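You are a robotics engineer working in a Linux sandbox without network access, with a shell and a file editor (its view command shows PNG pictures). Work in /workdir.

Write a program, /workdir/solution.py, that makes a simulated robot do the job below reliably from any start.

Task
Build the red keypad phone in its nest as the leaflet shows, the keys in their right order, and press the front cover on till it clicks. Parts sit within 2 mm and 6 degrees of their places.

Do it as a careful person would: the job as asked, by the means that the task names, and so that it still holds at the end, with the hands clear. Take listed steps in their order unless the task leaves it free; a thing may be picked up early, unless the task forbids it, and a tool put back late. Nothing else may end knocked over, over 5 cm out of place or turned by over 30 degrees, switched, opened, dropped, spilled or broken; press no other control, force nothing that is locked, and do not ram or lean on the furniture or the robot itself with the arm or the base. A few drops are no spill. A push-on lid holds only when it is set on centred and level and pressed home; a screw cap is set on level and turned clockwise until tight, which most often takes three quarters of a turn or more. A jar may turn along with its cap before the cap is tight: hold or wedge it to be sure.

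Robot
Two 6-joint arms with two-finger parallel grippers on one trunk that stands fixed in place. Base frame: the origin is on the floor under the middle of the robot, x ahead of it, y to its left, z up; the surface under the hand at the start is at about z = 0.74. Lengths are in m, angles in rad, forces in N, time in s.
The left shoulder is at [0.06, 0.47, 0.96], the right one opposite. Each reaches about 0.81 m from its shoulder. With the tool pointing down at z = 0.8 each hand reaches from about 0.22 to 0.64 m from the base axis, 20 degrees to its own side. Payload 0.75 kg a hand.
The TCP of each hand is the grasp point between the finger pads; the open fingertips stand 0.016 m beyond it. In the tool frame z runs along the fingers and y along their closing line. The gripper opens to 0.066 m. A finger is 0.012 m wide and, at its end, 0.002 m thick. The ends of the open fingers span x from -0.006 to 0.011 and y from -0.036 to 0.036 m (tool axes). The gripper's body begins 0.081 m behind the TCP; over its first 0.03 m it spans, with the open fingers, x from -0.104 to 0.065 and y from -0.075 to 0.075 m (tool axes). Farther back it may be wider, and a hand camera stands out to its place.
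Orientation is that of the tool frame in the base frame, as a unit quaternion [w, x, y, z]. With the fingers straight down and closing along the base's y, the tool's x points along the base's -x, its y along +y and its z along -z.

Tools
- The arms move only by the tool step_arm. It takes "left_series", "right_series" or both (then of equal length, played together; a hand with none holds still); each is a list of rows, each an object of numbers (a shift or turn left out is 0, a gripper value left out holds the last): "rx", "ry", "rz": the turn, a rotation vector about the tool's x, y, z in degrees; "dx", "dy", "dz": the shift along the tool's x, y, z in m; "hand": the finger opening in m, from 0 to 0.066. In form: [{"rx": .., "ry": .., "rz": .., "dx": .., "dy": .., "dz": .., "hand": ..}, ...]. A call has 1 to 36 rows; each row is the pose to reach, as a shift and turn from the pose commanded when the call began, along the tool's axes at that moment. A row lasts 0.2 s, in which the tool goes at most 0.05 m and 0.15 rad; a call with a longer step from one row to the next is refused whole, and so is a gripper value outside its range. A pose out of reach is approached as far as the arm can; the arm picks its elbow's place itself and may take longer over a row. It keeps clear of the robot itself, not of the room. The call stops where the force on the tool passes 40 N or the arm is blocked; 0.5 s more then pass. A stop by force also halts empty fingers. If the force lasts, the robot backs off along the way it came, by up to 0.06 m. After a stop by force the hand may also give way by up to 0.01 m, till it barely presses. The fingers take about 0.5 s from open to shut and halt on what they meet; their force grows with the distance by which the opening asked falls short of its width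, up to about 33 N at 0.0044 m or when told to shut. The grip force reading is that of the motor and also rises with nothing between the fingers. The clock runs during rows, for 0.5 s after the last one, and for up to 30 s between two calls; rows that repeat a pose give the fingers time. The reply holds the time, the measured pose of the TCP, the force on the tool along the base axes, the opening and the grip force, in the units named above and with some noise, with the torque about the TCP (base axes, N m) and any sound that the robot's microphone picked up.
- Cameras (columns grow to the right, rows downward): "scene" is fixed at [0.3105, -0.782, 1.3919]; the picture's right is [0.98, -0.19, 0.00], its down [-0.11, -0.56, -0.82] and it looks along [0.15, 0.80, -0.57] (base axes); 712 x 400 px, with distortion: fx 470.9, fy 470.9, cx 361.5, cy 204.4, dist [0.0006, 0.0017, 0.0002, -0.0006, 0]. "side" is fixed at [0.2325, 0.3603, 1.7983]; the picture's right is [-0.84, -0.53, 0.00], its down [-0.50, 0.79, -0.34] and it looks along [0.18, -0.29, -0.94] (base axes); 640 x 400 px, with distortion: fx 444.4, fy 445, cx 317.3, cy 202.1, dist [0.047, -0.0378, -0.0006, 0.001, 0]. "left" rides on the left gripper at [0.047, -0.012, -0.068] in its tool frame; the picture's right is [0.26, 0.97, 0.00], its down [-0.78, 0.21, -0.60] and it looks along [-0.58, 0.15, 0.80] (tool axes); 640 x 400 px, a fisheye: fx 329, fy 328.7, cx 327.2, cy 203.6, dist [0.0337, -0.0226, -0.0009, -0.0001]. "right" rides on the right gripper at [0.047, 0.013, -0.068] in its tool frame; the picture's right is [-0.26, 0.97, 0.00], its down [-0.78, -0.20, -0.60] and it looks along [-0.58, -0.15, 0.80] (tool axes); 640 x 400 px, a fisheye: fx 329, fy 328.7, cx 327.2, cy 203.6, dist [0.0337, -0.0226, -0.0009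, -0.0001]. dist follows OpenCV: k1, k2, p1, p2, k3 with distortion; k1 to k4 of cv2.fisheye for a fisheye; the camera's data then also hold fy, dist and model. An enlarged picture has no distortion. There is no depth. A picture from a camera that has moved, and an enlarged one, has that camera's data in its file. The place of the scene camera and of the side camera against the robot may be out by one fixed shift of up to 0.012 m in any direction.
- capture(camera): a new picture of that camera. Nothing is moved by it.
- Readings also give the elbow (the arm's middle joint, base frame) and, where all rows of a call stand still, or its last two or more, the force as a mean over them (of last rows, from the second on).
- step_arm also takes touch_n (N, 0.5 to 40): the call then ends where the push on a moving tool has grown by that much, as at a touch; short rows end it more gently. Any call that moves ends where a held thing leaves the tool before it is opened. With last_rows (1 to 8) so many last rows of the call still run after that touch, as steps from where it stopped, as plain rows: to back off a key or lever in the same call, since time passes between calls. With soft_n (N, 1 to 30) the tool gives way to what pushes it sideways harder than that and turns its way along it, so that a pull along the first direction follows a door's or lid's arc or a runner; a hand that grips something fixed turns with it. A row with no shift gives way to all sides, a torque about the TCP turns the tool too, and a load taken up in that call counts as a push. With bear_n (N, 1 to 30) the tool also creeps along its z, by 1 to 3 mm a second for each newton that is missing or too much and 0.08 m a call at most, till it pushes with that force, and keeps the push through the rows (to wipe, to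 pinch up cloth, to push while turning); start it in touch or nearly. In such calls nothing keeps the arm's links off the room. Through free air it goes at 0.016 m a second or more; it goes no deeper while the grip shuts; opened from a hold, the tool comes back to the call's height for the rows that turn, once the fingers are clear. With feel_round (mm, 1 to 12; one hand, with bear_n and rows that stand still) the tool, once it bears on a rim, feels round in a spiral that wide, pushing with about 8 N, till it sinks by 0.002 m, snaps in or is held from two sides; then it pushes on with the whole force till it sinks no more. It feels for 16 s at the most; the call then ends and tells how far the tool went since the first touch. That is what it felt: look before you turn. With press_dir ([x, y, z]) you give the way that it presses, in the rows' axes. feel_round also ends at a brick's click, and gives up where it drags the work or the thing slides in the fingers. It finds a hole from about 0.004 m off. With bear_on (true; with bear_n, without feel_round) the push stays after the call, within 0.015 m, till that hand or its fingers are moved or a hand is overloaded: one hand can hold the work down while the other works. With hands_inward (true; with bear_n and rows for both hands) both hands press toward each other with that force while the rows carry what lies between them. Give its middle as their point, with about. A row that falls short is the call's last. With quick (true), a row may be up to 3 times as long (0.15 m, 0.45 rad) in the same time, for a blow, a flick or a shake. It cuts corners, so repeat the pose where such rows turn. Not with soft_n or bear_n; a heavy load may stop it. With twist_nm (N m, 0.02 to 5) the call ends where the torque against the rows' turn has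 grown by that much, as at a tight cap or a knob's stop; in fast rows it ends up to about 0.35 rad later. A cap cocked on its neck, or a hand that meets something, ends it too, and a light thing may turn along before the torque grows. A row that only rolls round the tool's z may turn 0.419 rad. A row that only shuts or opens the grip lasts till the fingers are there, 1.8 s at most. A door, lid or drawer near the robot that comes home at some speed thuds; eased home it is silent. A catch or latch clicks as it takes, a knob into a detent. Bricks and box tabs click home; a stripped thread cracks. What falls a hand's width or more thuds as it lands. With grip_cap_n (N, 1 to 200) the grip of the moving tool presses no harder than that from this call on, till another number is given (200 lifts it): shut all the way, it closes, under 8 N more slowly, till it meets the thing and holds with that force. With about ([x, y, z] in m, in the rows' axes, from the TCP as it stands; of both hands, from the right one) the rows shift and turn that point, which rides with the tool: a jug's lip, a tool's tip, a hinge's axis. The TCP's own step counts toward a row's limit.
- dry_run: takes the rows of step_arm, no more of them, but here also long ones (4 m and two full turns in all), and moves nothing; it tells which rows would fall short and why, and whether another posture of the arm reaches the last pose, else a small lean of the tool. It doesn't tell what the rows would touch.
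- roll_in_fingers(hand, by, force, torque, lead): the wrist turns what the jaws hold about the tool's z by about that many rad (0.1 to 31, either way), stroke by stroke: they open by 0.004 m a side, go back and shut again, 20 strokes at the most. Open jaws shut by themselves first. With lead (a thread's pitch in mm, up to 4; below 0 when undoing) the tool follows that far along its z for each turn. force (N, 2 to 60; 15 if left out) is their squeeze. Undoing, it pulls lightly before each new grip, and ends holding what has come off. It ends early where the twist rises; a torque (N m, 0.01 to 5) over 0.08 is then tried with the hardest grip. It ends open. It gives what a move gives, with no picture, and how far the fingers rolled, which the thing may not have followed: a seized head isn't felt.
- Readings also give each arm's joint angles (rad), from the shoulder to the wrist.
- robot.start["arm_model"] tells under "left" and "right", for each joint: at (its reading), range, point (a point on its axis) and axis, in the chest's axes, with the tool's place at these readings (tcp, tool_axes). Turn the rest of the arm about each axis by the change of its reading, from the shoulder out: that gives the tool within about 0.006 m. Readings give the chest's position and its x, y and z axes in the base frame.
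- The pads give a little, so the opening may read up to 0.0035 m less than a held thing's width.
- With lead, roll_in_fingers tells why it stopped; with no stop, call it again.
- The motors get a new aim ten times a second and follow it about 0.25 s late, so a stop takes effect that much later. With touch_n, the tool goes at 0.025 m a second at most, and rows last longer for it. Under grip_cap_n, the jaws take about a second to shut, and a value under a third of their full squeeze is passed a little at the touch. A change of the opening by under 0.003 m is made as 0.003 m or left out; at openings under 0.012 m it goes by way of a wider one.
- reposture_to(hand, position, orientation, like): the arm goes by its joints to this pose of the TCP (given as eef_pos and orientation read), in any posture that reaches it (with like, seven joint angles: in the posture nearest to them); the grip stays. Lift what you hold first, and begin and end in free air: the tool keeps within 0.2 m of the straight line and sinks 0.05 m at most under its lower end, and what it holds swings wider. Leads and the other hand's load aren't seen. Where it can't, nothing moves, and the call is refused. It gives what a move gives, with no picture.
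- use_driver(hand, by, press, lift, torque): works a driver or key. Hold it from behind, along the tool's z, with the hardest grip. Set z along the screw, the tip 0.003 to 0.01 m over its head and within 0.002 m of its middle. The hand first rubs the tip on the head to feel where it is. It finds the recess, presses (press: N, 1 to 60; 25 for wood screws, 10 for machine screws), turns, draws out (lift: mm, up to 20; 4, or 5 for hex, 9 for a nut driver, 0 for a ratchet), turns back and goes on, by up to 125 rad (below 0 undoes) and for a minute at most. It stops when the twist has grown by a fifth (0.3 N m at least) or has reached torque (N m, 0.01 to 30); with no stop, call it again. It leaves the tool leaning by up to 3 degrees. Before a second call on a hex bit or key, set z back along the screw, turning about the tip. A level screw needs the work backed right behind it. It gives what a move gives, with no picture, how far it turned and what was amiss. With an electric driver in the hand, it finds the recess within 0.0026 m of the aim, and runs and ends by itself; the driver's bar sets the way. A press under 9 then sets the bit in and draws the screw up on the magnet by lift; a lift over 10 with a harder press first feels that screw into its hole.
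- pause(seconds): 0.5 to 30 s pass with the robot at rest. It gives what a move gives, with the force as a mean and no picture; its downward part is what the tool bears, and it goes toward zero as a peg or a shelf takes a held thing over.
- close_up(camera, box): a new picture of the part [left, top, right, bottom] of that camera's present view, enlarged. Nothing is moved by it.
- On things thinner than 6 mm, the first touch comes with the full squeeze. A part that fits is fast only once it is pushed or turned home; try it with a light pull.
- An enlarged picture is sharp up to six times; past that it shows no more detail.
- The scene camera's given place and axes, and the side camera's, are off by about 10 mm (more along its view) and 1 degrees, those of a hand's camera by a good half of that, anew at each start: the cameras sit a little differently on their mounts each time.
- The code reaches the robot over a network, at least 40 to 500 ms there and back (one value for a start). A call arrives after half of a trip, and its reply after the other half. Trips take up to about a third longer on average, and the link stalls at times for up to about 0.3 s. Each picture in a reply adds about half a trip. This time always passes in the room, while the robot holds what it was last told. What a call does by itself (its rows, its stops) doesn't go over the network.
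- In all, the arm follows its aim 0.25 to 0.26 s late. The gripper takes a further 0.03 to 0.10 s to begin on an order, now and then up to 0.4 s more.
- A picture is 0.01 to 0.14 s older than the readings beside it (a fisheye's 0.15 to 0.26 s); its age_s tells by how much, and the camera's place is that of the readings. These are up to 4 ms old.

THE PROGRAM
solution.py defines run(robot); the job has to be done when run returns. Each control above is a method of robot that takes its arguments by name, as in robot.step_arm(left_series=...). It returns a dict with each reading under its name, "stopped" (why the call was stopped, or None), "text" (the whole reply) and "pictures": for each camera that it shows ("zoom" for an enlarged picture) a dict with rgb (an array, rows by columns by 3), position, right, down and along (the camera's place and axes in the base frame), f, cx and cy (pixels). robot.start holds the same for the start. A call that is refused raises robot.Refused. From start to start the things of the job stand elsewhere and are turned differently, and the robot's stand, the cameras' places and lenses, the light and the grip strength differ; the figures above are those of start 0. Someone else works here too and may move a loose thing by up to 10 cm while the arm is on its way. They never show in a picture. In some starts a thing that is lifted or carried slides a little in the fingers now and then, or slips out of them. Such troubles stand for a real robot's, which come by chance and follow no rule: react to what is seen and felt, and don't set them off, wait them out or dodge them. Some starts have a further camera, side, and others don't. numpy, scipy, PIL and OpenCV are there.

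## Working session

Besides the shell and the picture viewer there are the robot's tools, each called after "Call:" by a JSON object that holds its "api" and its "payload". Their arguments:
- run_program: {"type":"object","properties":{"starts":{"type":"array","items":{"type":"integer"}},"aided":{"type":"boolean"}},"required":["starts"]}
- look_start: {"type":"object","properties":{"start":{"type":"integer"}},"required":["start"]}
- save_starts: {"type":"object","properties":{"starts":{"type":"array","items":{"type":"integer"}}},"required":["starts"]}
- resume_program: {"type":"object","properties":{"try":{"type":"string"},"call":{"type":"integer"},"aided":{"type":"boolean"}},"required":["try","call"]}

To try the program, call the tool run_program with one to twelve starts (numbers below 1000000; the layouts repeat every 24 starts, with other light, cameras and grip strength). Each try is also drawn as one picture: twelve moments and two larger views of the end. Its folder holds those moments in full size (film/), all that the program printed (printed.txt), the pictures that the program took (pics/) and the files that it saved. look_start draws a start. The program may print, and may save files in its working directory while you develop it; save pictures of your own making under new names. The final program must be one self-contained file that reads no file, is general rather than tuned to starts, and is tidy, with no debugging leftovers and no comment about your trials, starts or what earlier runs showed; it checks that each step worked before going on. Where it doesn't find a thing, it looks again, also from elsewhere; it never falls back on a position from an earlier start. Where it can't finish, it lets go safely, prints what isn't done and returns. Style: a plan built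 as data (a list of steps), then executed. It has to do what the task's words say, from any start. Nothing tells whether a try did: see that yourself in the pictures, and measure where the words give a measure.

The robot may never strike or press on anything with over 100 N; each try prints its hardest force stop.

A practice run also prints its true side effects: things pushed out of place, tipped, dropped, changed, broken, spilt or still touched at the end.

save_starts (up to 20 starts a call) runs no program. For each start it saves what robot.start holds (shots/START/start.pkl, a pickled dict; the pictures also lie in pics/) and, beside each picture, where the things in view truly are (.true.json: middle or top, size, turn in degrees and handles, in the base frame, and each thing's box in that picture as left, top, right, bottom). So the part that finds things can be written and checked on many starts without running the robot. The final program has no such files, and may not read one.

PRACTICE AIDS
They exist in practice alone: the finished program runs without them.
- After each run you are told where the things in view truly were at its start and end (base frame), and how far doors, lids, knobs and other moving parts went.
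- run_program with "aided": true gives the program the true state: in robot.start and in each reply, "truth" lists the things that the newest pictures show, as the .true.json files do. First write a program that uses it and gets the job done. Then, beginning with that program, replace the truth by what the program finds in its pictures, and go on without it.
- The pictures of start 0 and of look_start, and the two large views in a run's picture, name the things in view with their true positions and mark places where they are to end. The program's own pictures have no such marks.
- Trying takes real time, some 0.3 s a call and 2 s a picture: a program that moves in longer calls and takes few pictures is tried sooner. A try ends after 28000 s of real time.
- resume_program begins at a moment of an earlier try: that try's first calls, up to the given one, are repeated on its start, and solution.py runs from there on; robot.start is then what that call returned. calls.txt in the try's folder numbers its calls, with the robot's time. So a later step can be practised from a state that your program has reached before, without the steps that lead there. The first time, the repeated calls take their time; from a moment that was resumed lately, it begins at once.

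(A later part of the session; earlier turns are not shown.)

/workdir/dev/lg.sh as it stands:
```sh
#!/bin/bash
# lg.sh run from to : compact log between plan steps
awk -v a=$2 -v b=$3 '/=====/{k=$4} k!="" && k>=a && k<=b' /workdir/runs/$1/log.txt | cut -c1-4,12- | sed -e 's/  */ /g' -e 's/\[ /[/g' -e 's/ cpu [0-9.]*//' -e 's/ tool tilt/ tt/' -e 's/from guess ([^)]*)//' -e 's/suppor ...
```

```bash
cd /workdir/runs; ../dev/lg.sh 024_start6 4 9 | grep -v 'settle n [0-4] ' | cut -c1-170
```

```text
 305 ===== 4 board (resume at call 305)
 311 inspect board True pic 77 [592.3 389.5 745.7|y-119.2 t5.7] 0.68  T[594 387 740|y-120 t6]
 311 plan l>seat c6.2 w50 o60 lean20 tip[-0. -36.5 0.2] tt 20 [535.2 30.4 757.5|y-89.6 t0.0]
 314 see 78 [592.5 389.7 746.1|y-119.2 t5.6] 0.72 d (-0.29 0.16 0.38|-0.0 -0.1 0.1) T[594 387 740|y-120 t6]
 318 land short 0.8 miss [-1.9 -0.3 -0.8 -0.3 -0.5 -0.2]
 319 grip 0.0 -> 49.1 F 14.8
 322 see 79 [592.2 391.0 773.5|y-117.9 t5.4] 0.79 d (-0.10 0.25 -0.64|-0.0 -0.0 1.0) T[593 388 768|y-118 t5]
 322 as held l>seat c1.6 w50 o66 lean19 tip[-0.5 -35. 1. ] tt 19 [535.2 30.4 757.5|y-89.6 t0.0] drop 0.0
 328 see 80 [535.6 30.4 766.1|y-89.6 t0.1] 0.84 d (-1.36 0.71 -1.09|0.1 -0.2 0.1) T[535 27 765|y-90 t0]
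 330 sup 81 (0.00 0.00 0.00|0.0 0.0 0.0)
 343 settle n 13 miss [0.4 0.2 -0.3 -0.1 -0.1 0.2]
 345 land short 3.1 miss [-0.3 0.4 -3.1 -0.2 -0.2 -0.1]
 348 see 82 [534.4 30.6 767.9|y-89.6 t0.3] 0.87 d (0.54 -0.05 1.74|0.4 -0.2 -0.1) T[534 27 768|y-90 t0]
 350 sup 83 (0.00 0.00 0.00|0.0 0.0 0.0)
 358 settle n 7 miss [0.3 -0.1 -0.5 0.1 -0.1 -0.1]
 360 land short 4.4 miss [-0.6 1.6 -4.4 -0. -0.2 -0.1]
 363 see 84 [534.8 31.3 766.7|y-89.3 t0.6] 0.87 d (-0.67 -0.11 0.35|0.4 0.4 0.1) T[535 28 766|y-90 t0]
 365 sup 85 (0.00 0.00 0.00|0.0 0.0 0.0)
 371 settle n 6 miss [0.3 0.3 1. 0.1 -0.2 0.1]
 373 land short 4.5 miss [-0.6 2.1 -4.5 -0. 0.1 0.2]
 378 see 86 [535.9 27.6 762.0|y-89.8 t0.7] 0.78 d (2.74 0.67 4.55|0.3 -0.6 -0.2) T[536 24 762|y-90 t0]
 380 sup 87 (-0.18 0.47 -0.34|0.0 0.0 0.0)
 380 seated? False
 380 TROUBLE in attempt Trouble the board does not lie in its seat pic 87
 380 > recover
 387 inspect board True pic 89 [535.4 27.3 762.2|y-89.8 t0.1] 0.72  T[536 24 762|y-90 t0]
 387 plan l>seat c5.9 w50 o60 lean35 tip[-0. -10.3 1.4] tt 35 [535.2 30.4 757.5|y-89.6 t0.0]
 391 see 90 [535.4 27.3 762.2|y-89.8 t0.1] 0.80 d (0.03 -0.04 0.09|-0.1 -0.2 0.1) T[536 24 762|y-90 t0]
 402 settle n 7 miss [-0.4 0. 0.2 0.1 -0.2 -0. ]
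 403 grip 0.0 -> 49.3 F 11.4
 406 see 91 [533.6 26.9 789.2|y-89.7 t0.2] 0.87 d (-0.26 -0.58 0.49|0.2 -0.0 -0.0) T[533 24 789|y-90 t0]
 406 as held l>seat c1.8 w50 o66 lean34 tip[0.3 -9.7 1.2] tt 34 [535.2 30.4 757.5|y-89.6 t0.0] drop 0.6
 410 see 92 [535.2 28.8 770.0|y-89.3 t0.5] 0.87 d (0.31 0.29 -0.31|0.2 -0.1 -0.0) T[535 26 769|y-90 t0]
 412 sup 93 (0.17 0.25 0.06|0.0 0.0 -0.1)
 418 settle n 5 miss [0.1 0.1 -0. 0.1 -0. 0.1]
 420 land short 0.9 miss [0.2 -0.4 -0.9 -0.2 -0.1 0. ]
 421 grip 54.5 -> 55.6 F 4.0
 425 see 94 [535.8 30.2 757.8|y-89.6 t0.1] 0.84 d (0.14 0.62 0.29|-0.1 0.1 -0.0) T[536 27 757|y-90 t0]
 427 sup 95 (-0.14 0.03 -0.06|0.1 -0.0 -0.1)
 427 seated? True
 427 ===== 5 earpiece (resume at call 427)
 433 inspect earpiece True pic 97 [488.9 335.4 750.6|y-89.6 t0.1] 0.92  T[490 333 751|y-90 t0]
 433 plan l>seat c11.8 w14 o24 lean40 tip[0. 2.5 4.5] tt 44 [587.7 30.7 758.9|y-89.6 t4.4]
 436 see 98 [488.8 335.1 750.7|y-89.6 t0.3] 0.93 d (0.27 -0.13 0.06|0.2 -0.0 -0.0) T[490 333 751|y-90 t0]
 443 grip 0.0 -> 13.3 F 12.4
 446 see 99 [486.9 332.1 779.0|y-88.6 t1.3] 0.60 d (0.00 0.10 -0.23|-1.1 -0.3 1.3) T[488 330 779|y-89 t0]
 446 as held l>seat c5.6 w14 o66 lean41 tip[0.1 2.3 4.6] tt 41 [587.6 30.6 759.2|y-89.6 t4.4] drop 1.1
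 450 see 100 [588.4 30.1 768.4|y-89.4 t4.6] 0.98 d (-0.29 0.74 0.51|1.4 0.2 0.1) T[588 26 768|y-90 t4]
 452 sup 101 (0.47 0.42 0.25|0.0 -0.1 -0.1)
 458 land short -0.9 miss [-0. -0.1 0.9 -0.2 0. -0.2]
 463 see 102 [585.9 28.0 761.8|y-87.6 t1.3] 0.93 d (2.76 -1.75 3.14|0.3 -1.3 2.0) T[586 24 758|y-89 t10]
 465 sup 103 (-0.80 -0.98 0.57|0.1 -0.1 0.0)
 465 seated? False
 465 TROUBLE in attempt Trouble the earpiece does not lie in its seat pic 103
 465 > recover
 472 inspect earpiece True pic 105 [586.1 27.3 759.2|y-88.5 t10.6] 0.87  T[586 24 758|y-89 t10]
 472 plan l>seat c15.6 w14 o18 lean-45 tip[0. 2.4 4.8] tt 45 [587.6 30.7 758.7|y-89.6 t0.0]
 475 see 106 [585.7 27.1 759.1|y-88.5 t10.7] 0.73 d (0.13 -0.34 -0.20|0.1 -0.1 0.0) T[586 24 758|y-89 t10]
 488 settle n 7 miss [0.2 0.4 0.1 0. 0.2 0.2]
 489 grip 0.0 -> 13.3 F 13.0
 492 see 107 [584.6 27.5 786.3|y-88.7 t10.1] 0.74 d (-0.12 -0.27 0.18|-0.8 0.7 -0.2) T[585 25 786|y-89 t9]
 492 as held l>seat c6.5 w14 o66 lean-46 tip[0.1 2.3 4.6] tt 46 [587.6 30.6 759.2|y-89.6 t4.4] drop 1.5
 496 see 108 [586.5 29.1 768.3|y-89.2 t5.0] 0.86 d (0.28 -0.16 0.27|1.8 0.0 0.1) T[588 26 768|y-89 t6]
 498 sup 109 (0.42 -1.75 -0.43|-0.0 -0.1 -0.4)
 501 land short -1.0 miss [0.3 0.4 1. -0. -0.6 -0.4]
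 506 see 110 [587.3 30.5 758.1|y-85.2 t7.2] 0.44 d (0.22 -0.30 -0.61|-2.1 -6.9 4.2) T[587 26 758|y-88 t9]
 508 sup 111 (-0.57 -1.61 -0.46|-0.1 0.0 0.1)
 508 seated? False
 508 TROUBLE in attempt Trouble the earpiece does not lie in its seat pic 111
 508 > recover
 515 inspect earpiece True pic 113 [586.6 28.8 759.4|y-87.9 t9.2] 0.81  T[587 26 758|y-88 t9]
 515 plan l>seat c15.3 w14 o24 lean45 tip[0. 2.4 4.8] tt 45 [587.6 30.7 758.7|y-89.6 t0.0]
 519 see 114 [586.5 28.8 759.7|y-87.7 t9.3] 0.89 d (-0.01 -0.12 0.25|-0.0 -0.1 0.2) T[587 26 758|y-88 t9]
 532 settle n 11 miss [-0.2 0.4 -0.6 0.1 0.4 0.2]
 533 grip 0.0 -> 16.9 F 11.2
 533 TROUBLE in pick Trouble the fingers have missed the earpiece pic 114
 533 > recover
 542 inspect earpiece True pic 116 [587.4 29.1 759.6|y-79.0 t8.1] 0.84  T[588 26 758|y-80 t8]
 542 plan l>seat c15.9 w6 o16 lean-45 tip[1.8 0. 3.5] tt 46 [587.8 30.7 759.1|y-89.6 t8.1]
 545 see 117 [587.8 29.6 759.0|y-79.3 t9.0] 0.85 d (-0.44 0.41 -0.51|0.0 -0.9 -0.3) T[588 26 758|y-80 t8]
 548 grip 0.0 -> 4.9 F 28.0
 551 see 118 [586.3 30.3 785.4|y-78.9 t9.1] 0.98 d (0.02 -0.08 0.49|-0.0 -0.3 0.1) T[587 27 785|y-79 t8]
 551 as held l>seat c9.5 w6 o66 lean-44 tip[2. 0.1 3.2] tt 45 [587.8 30.7 759.1|y-89.6 t8.1] drop 1.1
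 555 see 119 [589.9 30.8 768.2|y-89.6 t8.5] 0.82 d (-0.03 0.28 -0.28|0.5 -0.4 -0.4) T[590 27 768|y-90 t9]
 557 sup 120 (-1.25 -0.38 -0.48|-0.2 -0.2 -0.4)
 559 land short -0.4 miss [-0.3 0. 0.4 -0.4 -0.1 -0.2]
 564 see 121 [586.9 31.5 757.8|y-89.7 t1.2] 0.83 d (-0.74 -0.68 -0.87|-0.4 -1.1 -0.2) T[587 28 758|y-90 t0]
 566 sup 122 (-1.77 -1.04 -0.33|-0.0 -0.1 -0.1)
 566 seated? True
 566 ===== 6 display (resume at call 566)
 574 inspect display True pic 124 [638.6 -97.1 750.5|y-90.0 t0.2] 0.74  T[638 -100 751|y-91 t0]
 574 plan r>top c18.0 w42 o52 lean40 tip[0. 1.7 3.2] tt 25 [349.6 19.8 744.7|y-60.0 t15.0]
 577 see 125 [638.5 -96.9 750.5|y-90.1 t0.1] 0.98 d (-0.22 -0.09 0.05|-0.1 -0.1 -0.1) T[638 -100 751|y-91 t0]
 582 grip 0.0 -> 41.6 F 10.9
 585 see 126 [637.7 -92.0 779.3|y-90.6 t1.1] 0.97 d (0.23 -0.73 0.31|-1.1 -0.4 -0.4) T[637 -96 780|y-91 t0]
 585 as held r>top c13.2 w42 o66 lean41 tip[-0.2 0.4 2.8] tt 26 [349.6 19.8 744.7|y-60.0 t15.0] drop 0.0
 588 land short 0.4 miss [-0.4 -1.1 -0.4 0.5 -0.4 0.1]
 597 inspect display True pic 128 [350.0 21.9 739.8|y-60.2 t0.1] 0.83  T[350 19 740|y-61 t0]
 597 plan l>seat c5.6 w42 o52 lean35 tip[0. 1.6 2.9] tt 35 [562.2 30.6 758.7|y-89.6 t0.0]
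 600 see 129 [349.9 22.1 739.8|y-60.3 t0.1] 0.98 d (-0.13 0.01 0.03|-0.1 -0.0 -0.0) T[350 19 740|y-61 t0]
 608 settle n 7 miss [-0.5 0.8 0.5 0.3 0.1 -0.2]
 610 land short 1.9 miss [0.5 2.9 -1.9 -0.4 -0. -0.9]
 611 grip 0.0 -> 41.2 F 14.3
 614 see 130 [351.4 18.2 766.4|y-58.9 t0.3] 0.98 d (-0.30 0.33 0.27|0.0 -0.2 1.2) T[351 16 766|y-59 t0]
 614 as held l>seat c2.9 w42 o66 lean35 tip[0.3 -0.7 4.4] tt 35 [562.2 30.6 758.7|y-89.6 t0.0] drop 0.0
 618 see 131 [560.2 31.8 763.0|y-89.3 t1.3] 0.92 d (0.63 0.17 0.21|-0.4 -0.1 0.0) T[561 28 762|y-90 t1]
 620 sup 132 (-0.98 -1.07 0.43|-0.1 0.0 -0.0)
 626 settle n 6 miss [0. 0.1 1.3 -0.1 -0.2 -0.1]
 627 land short -0.5 miss [0.1 0.1 0.5 -0.2 -0.3 -0.2]
 632 see 133 [561.3 30.9 758.6|y-89.5 t1.1] 0.91 d (-0.32 -0.92 -0.05|-1.1 -0.2 0.1) T[561 28 758|y-90 t0]
 634 sup 134 (-0.51 -0.83 0.48|-0.0 -0.2 0.0)
 634 seated? True
 634 ===== 7 key frame (resume at call 634)
 641 inspect key frame True pic 136 [568.1 -66.6 748.5|y-90.2 t22.2] 0.65  T[567 -69 740|y-91 t22]
 641 plan r>seat c16.1 w49 o53 lean-45 tip[-0. -20.7 3.5] tt 45 [508.2 30.2 758.7|y-89.6 t0.0]
 644 see 137 [567.7 -66.3 749.0|y-90.2 t22.4] 0.73 d (-0.07 -0.37 0.61|-0.4 -0.2 0.0) T[567 -69 740|y-91 t22]
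 648 land short 2.0 miss [-0.7 -1.5 -2. 0.2 -0.5 -0.1]
 649 grip 0.0 -> 48.4 F 11.4
 652 see 138 [566.5 -66.0 776.6|y-90.2 t22.3] 0.75 d (0.42 -0.13 0.62|0.1 0.2 -0.1) T[566 -69 767|y-91 t22]
 652 as held r>seat c2.7 w49 o66 lean-45 tip[-0.4 -20. 5.3] tt 45 [508.2 30.2 758.7|y-89.6 t0.0] drop 0.0
 656 see 139 [509.6 31.0 769.3|y-89.5 t0.7] 0.75 d (-0.97 0.59 0.53|0.1 0.4 0.3) T[510 28 769|y-90 t0]
 658 sup 140 (-0.49 -1.50 0.12|-0.0 0.0 0.1)
 662 land short 0.3 miss [-0.7 0.5 -0.3 0.3 -0.3 0.2]
 667 see 141 [507.0 29.4 758.6|y-89.8 t0.3] 0.78 d (0.70 -1.23 -0.04|-0.3 0.0 -0.3) T[507 27 758|y-90 t0]
 669 sup 142 (0.05 -1.85 -0.27|-0.1 -0.0 -0.1)
 669 seated? True
 669 ===== 8 call row (resume at call 669)
 676 inspect call row True pic 144 [616.0 -160.4 749.7|y-89.8 t29.3] 0.69  T[614 -162 740|y-90 t29]
 676 plan r~>top c15.3 w9 o29 lean33 tip[-1.4 0.1 5.3] tt 37 [310.0 80.0 740.3|y-30.0 t0.0]
 680 see 145 [615.5 -160.4 749.7|y-89.7 t29.4] 0.65 d (-0.01 -0.49 -0.00|-0.1 -0.0 0.1) T[614 -162 740|y-90 t29]
 692 see 146 [616.4 -155.7 782.1|y-106.9 t33.5] 0.78 d (-1.79 1.61 3.84|15.7 0.9 -15.9) T[614 -158 772|y-107 t33]
 692 as held r>top c9.9 w9 o66 lean31 tip[0.1 -0.9 2.3] tt 31 [360.0 -50.0 740.3|y180.0 t0.0] drop 0.5
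 699 land short 1.9 miss [-0.6 -2.2 -1.9 0.5 -0.4 0.4]
 707 inspect call row True pic 148 [361.7 -47.2 740.5|y179.9 t1.0] 0.77  T[361 -49 740|y179 t0]
 707 plan l>seat c3.5 w41 o51 lean30 tip[0. 1.1 5. ] tt 30 [533.2 30.3 758.7|y-89.6 t0.0]
 711 see 149 [361.6 -46.2 740.1|y179.7 t0.9] 0.83 d (0.07 -1.03 -0.36|-0.0 -0.1 -0.1) T[361 -49 740|y179 t0]
 717 grip 0.0 -> 40.3 F 11.5
 720 see 150 [362.3 -45.8 767.7|y-180.0 t0.7] 0.82 d (0.42 -0.02 0.02|-0.8 -0.7 0.2) T[362 -48 768|y180 t0]
 720 as held l>seat c1.9 w41 o66 lean31 tip[-0.3 2.3 6.4] tt 31 [533.2 30.3 758.7|y-89.6 t0.0] drop 0.0
 726 see 151 [531.4 29.6 765.4|y-89.3 t4.8] 0.75 d (-0.34 -0.39 -0.52|-4.0 -1.7 -0.1) T[532 27 765|y-90 t1]
 728 sup 152 (0.65 -0.49 0.14|0.4 -0.1 -0.4)
 734 settle n 6 miss [-0.1 0.1 0.9 0.1 -0.1 -0. ]
 736 land short 1.6 miss [-0.4 2.5 -1.6 0.3 0.1 -0.5]
 739 see 153 [530.7 31.8 762.3|y-89.6 t6.1] 0.75 d (0.05 -0.55 1.79|-5.4 0.8 -0.0) T[532 29 761|y-90 t4]
 741 sup 154 (-0.09 -1.03 -0.25|-0.1 0.0 -0.2)
 747 settle n 6 miss [0.2 0.4 1.1 0.2 0. 0.1]
 748 land short 0.5 miss [0.2 0.5 -0.5 0.2 -0.1 -0.1]
 753 see 155 [532.5 32.4 759.5|y-89.8 t2.9] 0.83 d (-2.08 -0.64 0.83|-0.6 2.8 -0.2) T[533 29 758|y-90 t4]
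 755 sup 156 (1.22 -0.72 0.02|-0.2 -0.2 -1.0)
 755 seated? False
 755 TROUBLE in attempt Trouble the call row does not lie in its seat pic 156
 755 > recover
 762 inspect call row True pic 158 [532.5 32.7 759.9|y-89.5 t4.3] 0.65  T[533 29 758|y-90 t4]
 762 plan l>seat c4.2 w9 o19 lean40 tip[1.6 -0. 5.7] tt 40 [533.2 30.3 758.7|y-89.6 t0.0]
 765 see 159 [532.4 32.8 760.0|y-89.5 t4.1] 0.67 d (-0.07 -0.10 0.11|0.0 -0.1 -0.0) T[533 29 758|y-90 t4]
 777 settle n 7 miss [0. -0.2 0.2 0. 0.1 -0.3]
 778 grip 0.0 -> 8.3 F 8.8
 781 see 160 [532.3 32.4 787.4|y-88.8 t5.6] 0.84 d (0.93 -0.27 1.16|-1.1 0.9 0.7) T[532 29 785|y-89 t5]
 781 as held l>seat c3.0 w9 o66 lean41 tip[-0. 0.2 5. ] tt 41 [533.2 30.3 758.7|y-89.6 t0.0] drop 1.0
 785 see 161 [535.2 29.6 766.0|y-89.5 t0.7] 0.84 d (0.37 1.83 -0.17|-0.1 -1.1 0.3) T[535 26 765|y-90 t1]
 787 sup 162 (-0.15 -0.09 -0.14|0.0 -0.1 0.1)
 794 settle n 7 miss [0.5 -0.2 0.5 -0.3 0.1 0.2]
 796 land short 1.2 miss [-1.4 0.8 -1.2 -0.5 0. -0.1]
 801 see 163 [532.5 30.4 758.4|y-89.3 t5.2] 0.54 d (-0.10 -0.69 -0.25|5.1 -0.7 0.3) T[532 27 758|y-90 t0]
 803 sup 164 (-0.61 -0.59 -0.14|0.3 -0.4 0.3)
 803 seated? True
 803 ===== 9 row 123 (resume at call 803)
 810 inspect row 123 True pic 166 [464.7 -64.6 739.8|y-119.6 t0.5] 0.70  T[464 -67 740|y-120 t0]
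 810 plan l>seat c4.0 w41 o51 lean35 tip[0. 1.5 5.4] tt 35 [522.2 30.3 758.7|y-89.6 t0.0]
 815 see 167 [464.4 -63.8 739.9|y-119.8 t0.4] 0.81 d (-0.57 -0.67 0.05|0.1 -0.1 -0.1) T[464 -67 740|y-120 t0]
 824 settle n 7 miss [-0.4 -0.3 -0.1 -0. 0.1 -0.2]
 825 grip 0.0 -> 40.3 F 12.6
 828 see 168 [464.8 -63.5 767.6|y-118.7 t0.8] 0.80 d (-0.22 0.55 -0.53|0.2 0.5 0.8) T[464 -66 769|y-119 t0]
 828 as held l>seat c0.8 w41 o66 lean35 tip[0.2 1.3 7.2] tt 35 [522.2 30.3 758.7|y-89.6 t0.0] drop 0.0
 832 see 169 [519.7 30.7 767.8|y-89.1 t9.2] 0.63 d (-0.51 -1.06 3.66|-7.8 3.1 0.5) T[521 27 765|y-90 t1]
 834 sup 170 (-0.16 -0.80 0.06|-0.3 -0.3 0.1)
 845 settle n 11 miss [0.1 0.1 -0.3 -0. -0.3 -0. ]
 846 land short -0.0 miss [-0.1 0.3 0. -0.1 -0.7 -0.3]
 851 see 171 [518.5 29.0 767.2|y-87.6 t16.5] 0.53 d (1.25 -3.68 8.57|-15.0 7.0 2.9) T[521 24 758|y-90 t4]
 853 sup 172 (-1.71 -0.83 0.10|-0.2 0.1 0.9)
 853 seated? False
 853 TROUBLE in attempt Trouble the row 123 does not lie in its seat pic 172
 853 > recover
 860 inspect row 123 True pic 174 [521.5 27.0 760.1|y-89.9 t4.3] 0.50  T[521 24 758|y-90 t4]
 860 plan l>seat c4.7 w41 o51 lean-35 tip[0. 1.5 5.4] tt 35 [522.2 30.3 758.7|y-89.6 t0.0]
 864 see 175 [521.0 27.2 759.6|y-90.0 t4.4] 0.62 d (-0.24 -0.47 -0.49|-0.3 -0.0 -0.1) T[521 24 758|y-90 t4]
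 886 settle n 20 miss [-0.5 0.5 -1.5 0.3 0.2 0.1]
 887 grip 0.0 -> 40.3 F 11.9
 890 TROUBLE in sight Lost the row 123 is not where it should be pic 176
 890 > recover
 891 grip 0.0 -> 40.1 F 13.1
 895 land short -0.3 miss [-1.2 2.4 0.3 -0.3 -0.5 -0. ]
 903 inspect row 123 True pic 178 [310.0 77.8 739.8|y91.7 t0.5] 0.69  T[310 75 740|y91 t0]
 903 plan l>seat c6.5 w41 o51 lean25 tip[0. 0.6 4.6] tt 25 [522.2 30.3 758.7|y-89.6 t0.0]
 906 see 179 [309.9 77.8 739.9|y91.9 t0.4] 0.77 d (-0.02 0.18 0.08|0.0 -0.0 0.1) T[310 75 740|y91 t0]
 913 grip 0.0 -> 40.3 F 11.3
 916 see 180 [309.9 77.5 767.6|y91.8 t0.5] 0.84 d (0.24 -0.19 0.48|-0.5 -0.6 -0.1) T[310 75 768|y92 t0]
 916 as held l>seat c3.1 w41 o66 lean25 tip[-0.2 0.6 4.2] tt 25 [522.2 30.3 758.7|y-89.6 t0.0] drop 0.7
 921 see 181 [519.7 30.6 764.8|y-89.5 t12.4] 0.66 d (-1.35 -1.62 -2.52|-11.4 4.7 0.4) T[521 27 765|y-90 t0]
 923 sup 182 (-0.57 -0.55 -0.15|-0.3 -0.2 0.1)
 931 settle n 8 miss [-0.1 0. -0.2 0.2 -0. -0. ]
 933 land short -0.6 miss [-0.2 0.7 0.6 -0.6 -0.4 0.3]
 938 see 183 [521.6 28.8 759.4|y-88.9 t3.9] 0.76 d (1.40 -0.60 0.76|0.1 -3.9 0.7) T[521 26 758|y-89 t4]
 940 sup 184 (-1.30 -0.92 -0.20|-0.4 0.2 0.9)
 940 seated? False
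 940 TROUBLE in attempt Trouble the row 123 does not lie in its seat pic 184
 940 > recover
 947 inspect row 123 True pic 186 [521.3 28.8 760.0|y-88.8 t3.8] 0.45  T[521 26 758|y-89 t4]
 947 plan l>seat c8.7 w41 o51 lean-30 tip[0. 1.1 5. ] tt 30 [522.2 30.3 758.7|y-89.6 t0.0]
 951 see 187 [521.0 28.9 759.8|y-88.7 t4.0] 0.63 d (-0.08 -0.31 -0.14|-0.1 -0.2 0.1) T[521 26 758|y-89 t4]
 972 settle n 19 miss [-0.5 0.5 -1. 0.3 0.5 0.2]
 973 grip 0.0 -> 40.3 F 11.6
 976 TROUBLE in sight Lost the row 123 is not where it should be pic 188
 976 > recover
 977 grip 0.0 -> 40.3 F 11.6
 980 land short -0.1 miss [-1.6 3.6 0.1 -0.4 -0. -0.4]
 984 END
```

```bash
cd /workdir; ls; wc -l src/*; ls runs 2>/dev/null | tail -20; ls dev
```

```text
__pycache__
dev
pics
runs
shots
solution.py
src
start0
   178 src/1_geometry.py
   263 src/2_models.py
   465 src/3_vision.py
   494 src/4_arm.py
   119 src/5_finding.py
   239 src/6_planner.py
   367 src/7_job.py
    30 src/8_run.py
  2155 total
019_start0
020_start0
020_start1
020_start2
020_start3
020_start4
020_start5
021_start1
022_start0
022_start1
023_start21
023_start3
023_start4
023_start5
023_start8
023_start9
024_start0
024_start1
024_start2
024_start6
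an1.py
an2.py
an3.py
an4.py
an5.py
boot.pkl
boot.py
build.sh
cal1.pkl
cal1.py
cal2.py
cal3.pkl
cal3.py
e.py
e1.py
e2.py
e3.py
e4.py
e5.py
e6.py
e7.py
ed.py
eng.py
fing.py
fp.py
fr1.py
g1.py
g2.py
hook.py
klib.py
layouts.pkl
lg.sh
lib.py
mk.sh
models.py
mont.py
mp.py
ov.py
p1.py
p2.py
p3.py
par.json
plot.py
pm.py
rv.py
s1.py
s2.py
sh.py
t.py
t1.py
t2.py
t3.py
t4.py
t5.py
t6.py
t7.py
t8.py
v.png
v0.png
v1.png
v2.png
x1.py
x2.py
x3.py
x4.py
x5.py
x6.py
```

```bash
cd /workdir; cat src/7_job.py src/8_run.py
```

```text
# ---------------------------------------------------------------- the plan

@dataclass
class Seat:
    """Put a part on its support, at this place (mm, in the support's frame), between guides this tall (mm)."""
    part: str
    support: str
    at: tuple
    guide: float


@dataclass
class Press:
    """Press a seated part home at these points (mm, in its frame)."""
    part: str
    points: tuple


PLAN = [
    Seat("back shell", "nest", (0, 0, NEST_TOP + 1.8), 4.5),
    Seat("motor", "back shell", (14.5, 34, SHELL_FLOOR), 2.7),
    Seat("speaker", "back shell", (-10.5, 34, SHELL_FLOOR), 2.7),
    Seat("battery", "back shell", (0, -18, SHELL_FLOOR), 2.7),
    Seat("board", "back shell", (0, 0, BOARD_SEAT), 4.9),
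    Seat("earpiece", "board", (0, 52.4, BOARD_TOP), 2.0),
    Seat("display", "board", (0, 27, BOARD_TOP), 2.0),
    Seat("key frame", "board", (0, -27, BOARD_TOP), 3.7),
    Seat("call row", "key frame", (0, 25, 0), 2.4),
    Seat("row 123", "key frame", (0, 14, 0), 2.4),
    Seat("row 456", "key frame", (0, 3, 0), 2.4),
    Seat("row 789", "key frame", (0, -8, 0), 2.4),
    Seat("row *0#", "key frame", (0, -19, 0), 2.4),
    Seat("front cover", "back shell", (0, 0, SHELL_RIM), 8.8)]
SEATS = {step.part: step for step in PLAN if isinstance(step, Seat)}


# ---------------------------------------------------------------- the workplace

TABLE_HEIGHT = 0.74
OVERVIEWS = ((0.45, 0.1, 25), (0.45, 0.1, 55), (0.48, 0.22, 25), (0.42, 0.02, 35))
NEST_VIEWS = (((0, 0, 1), 2.2), ((-0.7, 0, 1), -0.8), ((0, 0.7, 1), 0.7), ((-0.5, 0.5, 1), -2.4),
              ((-0.6, -0.3, 1), 0.8), ((0.3, 0.5, 1), 2.4), ((-0.9, 0.2, 1), 2.6))
WORK_AREA = (np.array([0.24, -0.44]), np.array([0.76, 0.55]))
SURVEY_SLANTS = ((0, 0, 1), (-0.4, 0.3, 1), (-0.3, -0.4, 1))


def side_for(point):
    return "left" if point[1] > -0.02 else "right"


class Workplace:
    """The arms, the table, the nest and the parts, as far as they have been measured."""

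    def __init__(self, robot):
        self.table = Table(TABLE_HEIGHT)
        self.arms = {side: Arm(robot, side, self.table) for side in ("right", "left")}
        self.calibration = Calibration(list(self.arms.values()))
        self.nest = self.active = None
        self.seated, self.loose, self.overviews = [], {}, []
        self.surveys = 0

    def use(self, side):
        """The arm on this side, with the other one out of its way."""
        if self.active != side:
            self.arms["left" if side == "right" else "right"].park()
            self.active = side
        return self.arms[side]

    def seat_of(self, name):
        if name == "nest":
            return self.nest
        return self.seat_of(SEATS[name].support) @ pose(None, np.array(SEATS[name].at) * MM)

    @property
    def built(self):
        return [(NEST, self.nest)] + [(SHAPES[name], self.seat_of(name)) for name in self.seated]

    def loose_things(self, but=None):
        return [(SHAPES[name], places[0].pose) for name, places in self.loose.items() if places and name != but]

    def remember(self, name, places):
        self.loose[name] = places
        self.table.furnish(self.loose_things())

    def sight_nest(self, arm, picture, known):
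        guesses = [Estimate(self.calibration.nest, spread(0.004, 2 * DEG))] if known else []
        for attempt in range(2):
            seen = max((recognise(picture, {"nest": NEST}, guess)[1] for guess in guesses),
                       key=lambda estimate: estimate.score, default=None)
            if seen and seen.score > 0.5 and (seen.pose[:3, 1] @ self.calibration.nest[:3, 1] > 0.9
                                              or not self.calibration.has_nest):
                if not self.calibration.has_nest:
                    self.calibration.guess_nest(seen.pose, TABLE_HEIGHT)
                self.calibration.add(arm, picture, seen, of_nest=True)
                return True
            guesses = search(picture, NEST, "top", TABLE_HEIGHT)
        return False

    def calibrate(self, side):
        arm, sign = self.use(side), 1 if side == "left" else -1
        fingers_seen = nest_seen = False
        for number, (x, y, lean) in enumerate(OVERVIEWS):
            if number >= 2 and fingers_seen and nest_seen:
                break
            arm.go(joints_at(side, tool_pose([x, y * sign, TABLE_HEIGHT + 0.24], np.pi, lean * DEG)), WIDE_OPEN)
            fingers_seen = fingers_seen or self.calibration.add_fingers(arm)
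            picture = arm.photo()
            nest_seen |= self.sight_nest(arm, picture, nest_seen)
            self.overviews.append(picture)
        if not (fingers_seen and nest_seen):
            raise Trouble("the %s camera does not find the nest and its own fingers" % side)
        self.table.redraw(self.overviews)
        self.table.find_leaflet(self.calibration.nest)
        sights = 0
        for (x, y, z), spin in NEST_VIEWS:
            picture = arm.look(self.calibration.nest[:3, 3], 0.19, 0.1, (x, y * sign, z), spin * sign)
            sights += self.sight_nest(arm, picture, True)
        if sights < 4:
            raise Trouble("the %s arm could not be calibrated" % side)
        self.nest = self.calibration.nest
        self.table.height = self.nest[2, 3]

    def survey(self):
        """Picture all of the work area that is not known to be bare, and find the loose parts in it."""
        table, pictures = self.table, []
        slant = SURVEY_SLANTS[self.surveys % len(SURVEY_SLANTS)]
        spots = np.mgrid[tuple(slice(low, high, 0.008) for low, high in zip(*WORK_AREA))].reshape(2, -1).T
        spots = np.column_stack([spots, np.full(len(spots), table.height)])
        spots = spots[table.terrain(~widened(table.nest | (table.leaflet > 0), 0.012)).at(spots)]
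        if self.surveys:
            table.bare[:] = False
        while len(spots := spots[~table.terrain(table.bare).at(spots)]):
            first = spots[np.argmax(spots[:, 1] * (1 if self.active == "left" or not pictures else -1))]
            near = np.linalg.norm(spots - first, axis=1) < 0.11
            aim = spots[near].mean(axis=0)
            pictures.append(self.use(side_for(aim)).look(aim, 0.22, 0.125, slant))
            shown = table.terrain(~widened(~table.note(pictures[-1]), 0.02)).at(spots)
            spots = spots[~shown & (np.linalg.norm(spots - first, axis=1) > 0.03)]
        if not self.surveys:
            table.redraw(self.overviews + pictures)
            table.find_leaflet(self.nest)
        self.surveys += 1
        self.loose = find_parts(pictures, [name for name in SEATS if name not in self.seated], {}, table)
        table.furnish(self.loose_things())

    def inspect(self, name, guess):
        """Look closely from two sides at what lies near a guess. True if it is the named part."""
        centre, shape = middle_of(name, guess), SHAPES[name]
        arm = self.use(side_for(centre))
        inward = unit((SHOULDER[arm.side] - centre) * (1, 1, 0))
        pictures = [arm.look(centre, 0.135 + 0.5 * shape.radius, shape.radius + 0.025,
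                             UP + 0.15 * inward + aside * np.cross(UP, inward)) for aside in (-0.4, 0.4)]
        for picture in pictures:
            self.table.note(picture)
        sure, member, seen = study(pictures, name, guess.loosened(2 * MM, 3 * DEG), self.table.height, self.built)
        if sure <= 0 or not rests_near(member, seen, self.table.height):
            return False
        if face_up(seen.pose) != "top":
            member = name
        if member not in self.seated:
            self.remember(member, [squared_up(member, seen, self.seat_of(member))])
        return member == name

    def look_round(self, name, centre):
        """Where a part may be that has gone from a place."""
        arm = self.use(side_for(centre))
        pictures = [arm.look(centre + (x, y, 0), 0.22, 0.125) for x, y in ((-0.05, -0.05), (-0.05, 0.05), (0.04, 0))]
        for picture in pictures:
            self.table.note(picture)
        known = {other: places[0] for other, places in self.loose.items() if places and other != name}
        return find_parts(pictures, [name], known, self.table, with_nest=True).get(name, [])

    def locate(self, name):
        """A part's estimate, from a close look; it is searched for, farther and farther afield, if need be."""
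        last = [middle_of(name, seen) for seen in self.loose.get(name, [])[:1]]
        searches = [functools.partial(self.look_round, name, centre) for centre in last] + [None] * len(SURVEY_SLANTS)
        guesses = self.loose.get(name, [])
        while not any(self.inspect(name, guess) for guess in guesses[:3]):
            self.remember(name, [])
            if not searches:
                raise Trouble("the %s is not to be found" % name)
            nearby = searches.pop(0)
            if not nearby:
                self.survey()
            guesses = nearby() if nearby else self.loose.get(name, [])
        return self.loose[name][0]


# ---------------------------------------------------------------- handling the parts

GRIP_FORCE = 14
HOLD_DOUBT = (1.0 * MM, 3 * DEG)
MOVES_PER_PART = 10


def corner_gap(shape, first, second):
    """How far the corners of a shape in one pose are from those in another, sideways and upward."""
    gaps = carry(second, shape.corners) - carry(first, shape.corners)
    return np.linalg.norm(gaps[:, :2], axis=1).max(), np.abs(gaps[:, 2]).max()


class Handling:
    """Brings one part from wherever it lies into its seat."""

    def __init__(self, place, step):
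        self.place, self.step, self.name, self.shape = place, step, step.part, SHAPES[step.part]
        self.arm = self.held = self.width = None
        self.lifted, self.failed = False, []

    def sight(self, *guesses):
        """The part near one of these guesses in a picture from where the hand is now."""
        first, built = guesses[0], self.place.built
        picture = self.arm.photo(middle_of(self.name, first), self.shape.radius + 0.01)
        sightings = [fit(picture, self.shape, guess, built, start=guess.loosened(1.5 * MM, 2 * DEG)) for guess in guesses]
        for wider in (True, False):
            sure, seen = max(((conviction(picture, self.name, seen), seen) for seen in sightings), key=lambda s: s[0])
            if sure < 0.35 and wider:
                others = search(picture, self.shape, face_up(first.pose), carry(first.pose, self.shape.corners)[:, 2].min(),
                                lambda points: np.linalg.norm((points - middle_of(self.name, first))[:, :2], axis=1) < 0.02)
                sightings += [recognise(picture, {self.name: self.shape}, guess, built)[1]
                              for guess in [first.loosened(4 * MM, 12 * DEG)] + others]
        if sure <= 0:
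            raise Lost("the %s is not where it should be" % self.name)
        return squared_up(self.name, seen, first.pose)

    def sight_support(self, place):
        """The frame that moves the known phone onto the one in a picture that is taken from here."""
        support = self.step.support
        shape, known = SHAPES.get(support, NEST), self.place.seat_of(support)
        picture = self.arm.photo(self.place.seat_of(self.name)[:3, 3], max(self.shape.radius, 0.035) + 0.01)
        number = (["nest"] + self.place.seated).index(support)
        picture.hiding = [*self.place.built[number + 1:], (self.shape, place), *picture.hiding]
        guess = Estimate(known, spread(np.array([1, 1, 0.6]) * MM, np.array([0.3, 0.3, 1]) * DEG))
        seen = fit(picture, shape, guess, self.place.built[:number], start=guess.loosened(1 * MM, 0))
        return seen.pose @ inverse(known) if seen.score > 0.4 else np.eye(4)

    def is_holding(self):
        return self.arm.opening > max(self.width - 4 * MM, 0.4 * self.width)

    def check_hold(self, *others):
        """Measure how the part sits in the fingers."""
        tool = self.arm.tool
        if not self.is_holding():
            raise Lost("the %s is not in the fingers" % self.name)
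        self.held = self.sight(*(held.moved(tool).loosened(*HOLD_DOUBT) for held in (self.held, *others))).moved(inverse(tool))
        self.arm.load = carry(self.held.pose, self.shape.corners)

    def pick(self, move, seen):
        arm = self.arm = self.place.use(move.arm.side)
        tool = seen.pose @ move.grasp.hold
        away = unit(UP - tool[:3, 1] * tool[2, 1])
        hover = arm.solve(shifted(tool, away * HOVER))
        arm.go(arm.solve(shifted(tool, UP * HOVER)) if hover is None else hover, WIDE_OPEN)
        seen = self.sight(seen.loosened(0.6 * MM, 0.4 * DEG))
        self.place.loose[self.name] = [seen]
        if max(corner_gap(self.shape, tool @ inverse(move.grasp.hold), seen.pose)) > 5 * MM:
            raise Lost("the %s has moved" % self.name)
        tool = seen.pose @ move.grasp.hold
        lowest = carry(tool, finger_points(move.grasp.width))[:, 2].min() - self.place.table.height_under(self.shape, seen.pose)
        arm.slide(shifted(tool, away * 0.01), move.opening)
        if pressing := lowest < 0.9 * MM:
            short = arm.land(shifted(tool, -UP * lowest), TIP, 8 * MM, 0.0, 0.8 * MM, 1.5 * DEG) + lowest
        else:
            arm.settle(shifted(tool, away * 0.008), TIP, 1.0 * MM, 2.5 * MM, 1.5 * DEG)
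            arm.slide(shifted(tool, away * 0.5 * MM))
            short = -arm.settle(tool, TIP, 0.8 * MM, 0.45 * MM, 1.5 * DEG)[2]
        if short > 2.5 * MM:
            raise Trouble("the fingers do not get down beside the %s" % self.name)
        arm.grip(0.0, pressing, grip_cap_n=GRIP_FORCE)
        self.width, self.held = move.grasp.width, seen.moved(inverse(arm.tool))
        self.held.pose[1, 3] += carry(inverse(tool) @ arm.tool, TIP)[1]
        if not -4 * MM < arm.opening - self.width < 2.5 * MM + move.grasp.room:
            raise Trouble("the fingers have missed the %s" % self.name)
        self.lifted = True
        arm.slide(shifted(arm.tool, UP * HOVER))
        squared = [] if move.grasp.square is None else [Estimate(inverse(move.grasp.square), spread(2 * MM, 6 * DEG))]
        self.check_hold(*squared)

    def let_go(self):
        """Open the fingers a little and draw them away upward."""
        arm = self.arm
        if self.held is not None:
            self.place.loose[self.name] = [self.held.moved(arm.tool).loosened(*HOLD_DOUBT)]
            self.held, self.lifted, arm.load = None, False, np.zeros((0, 3))
            arm.grip(max(arm.opening, self.width) + RELEASE, grip_cap_n=200)
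        arm.slide(shifted(arm.tool, UP * HOVER))

    def grasp(self):
        return Grasp(inverse(self.held.pose), self.width)

    def carry_over(self, target):
        """Bring the held part to hover over a target."""
        joints = self.arm.solve(shifted(target @ inverse(self.held.pose), UP * HOVER))
        if joints is None:
            raise Trouble("the %s cannot be put down as it is held" % self.name)
        self.arm.go(joints)

    def put_on_table(self, planner, target):
        self.carry_over(target)
        goal = shifted(target @ inverse(self.held.pose), UP * planner.drop(self.grasp(), target))
        self.arm.land(goal, carry(self.held.pose, self.shape.middle), 8 * MM, 0.0, 4 * MM, 3 * DEG)
        self.let_go()

    def put_in_seat(self, planner, target):
        arm, guide = self.arm, self.step.guide * MM
        angle = float(np.clip(0.45 * MM / self.shape.radius, 0.45 * DEG, 1.5 * DEG))
        self.carry_over(target)
        for _ in range(3):
            arm.slide(shifted(target @ inverse(self.held.pose), UP * (guide + 7 * MM)))
            self.check_hold()
            drop = planner.drop(self.grasp(), target)
            goal = shifted(self.sight_support(arm.tool @ self.held.pose) @ target @ inverse(self.held.pose), UP * drop)
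            gate = max(guide - drop - 0.5 * MM, 0.0)
            if arm.land(goal, self.held.pose[:3, 3], gate + 3 * MM, gate, 0.45 * MM, angle) < 1.2 * MM:
                break
        self.let_go()

    def is_seated(self):
        """Whether the part that was just let go lies in its seat."""
        self.arm.grip(WIDE_OPEN)
        seat = self.place.seat_of(self.name)
        seen = self.sight(Estimate(seat, spread(1 * MM, 4 * DEG)))
        self.place.loose[self.name] = [seen]
        sideways, upward = corner_gap(self.shape, self.sight_support(seen.pose) @ seat, seen.pose)
        return sideways < 1.3 * MM and upward < 1.4 * MM

    def attempt(self, planner, move, seen):
        """Carry out a move. True if that has seated the part."""
        self.pick(move, seen)
        put = planner.move_as_held(self.arm, self.grasp(), move.to_seat)
        if not put.to_seat:
            self.put_on_table(planner, put.target)
            return False
        self.put_in_seat(planner, put.target)
        if not self.is_seated():
            raise Trouble("the %s does not lie in its seat" % self.name)
        return True

    def recover(self, planner):
        """Free the hand after a trouble; what it has lifted is set down on the table."""
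        arm = self.arm
        if self.lifted:
            arm.grip(0.0)
            if self.is_holding():
                self.put_on_table(planner, planner.anywhere(arm, self.grasp()))
                return
            place = arm.tool @ self.held.pose
            self.held.pose = inverse(arm.tool) @ resting(self.shape, place[:3, :3], np.append(place[:2, 3], self.place.table.height))
        self.let_go()

    def run(self):
        for _ in range(MOVES_PER_PART):
            seen = self.place.locate(self.name)
            planner = Planner(self.place, self.step)
            move = planner.best_move(seen.pose, self.failed)
            try:
                if self.attempt(planner, move, seen):
                    self.place.seated.append(self.name)
                    self.place.remember(self.name, [])
                    return
            except Trouble as trouble:
                if self.lifted or not isinstance(trouble, Lost):
                    self.failed.append(move)
                self.recover(planner)
        raise Trouble("the %s could not be seated" % self.name)


# ---------------------------------------------------------------- pressing

def press_home(place, step):
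    raise Trouble("not written")


# ---------------------------------------------------------------- the job

def carry_out(place, step):
    if isinstance(step, Seat):
        Handling(place, step).run()
    else:
        press_home(place, step)


def run(robot):
    place, steps = Workplace(robot), list(PLAN)
    try:
        for side in place.arms:
            place.calibrate(side)
        place.survey()
        while steps:
            carry_out(place, steps[0])
            steps.pop(0)
    except (Trouble, robot.Refused) as trouble:
        print("Stopped: %s. Not done: %s." % (trouble, ", ".join(step.part for step in steps)))
    for arm in place.arms.values():
        arm.park()
```

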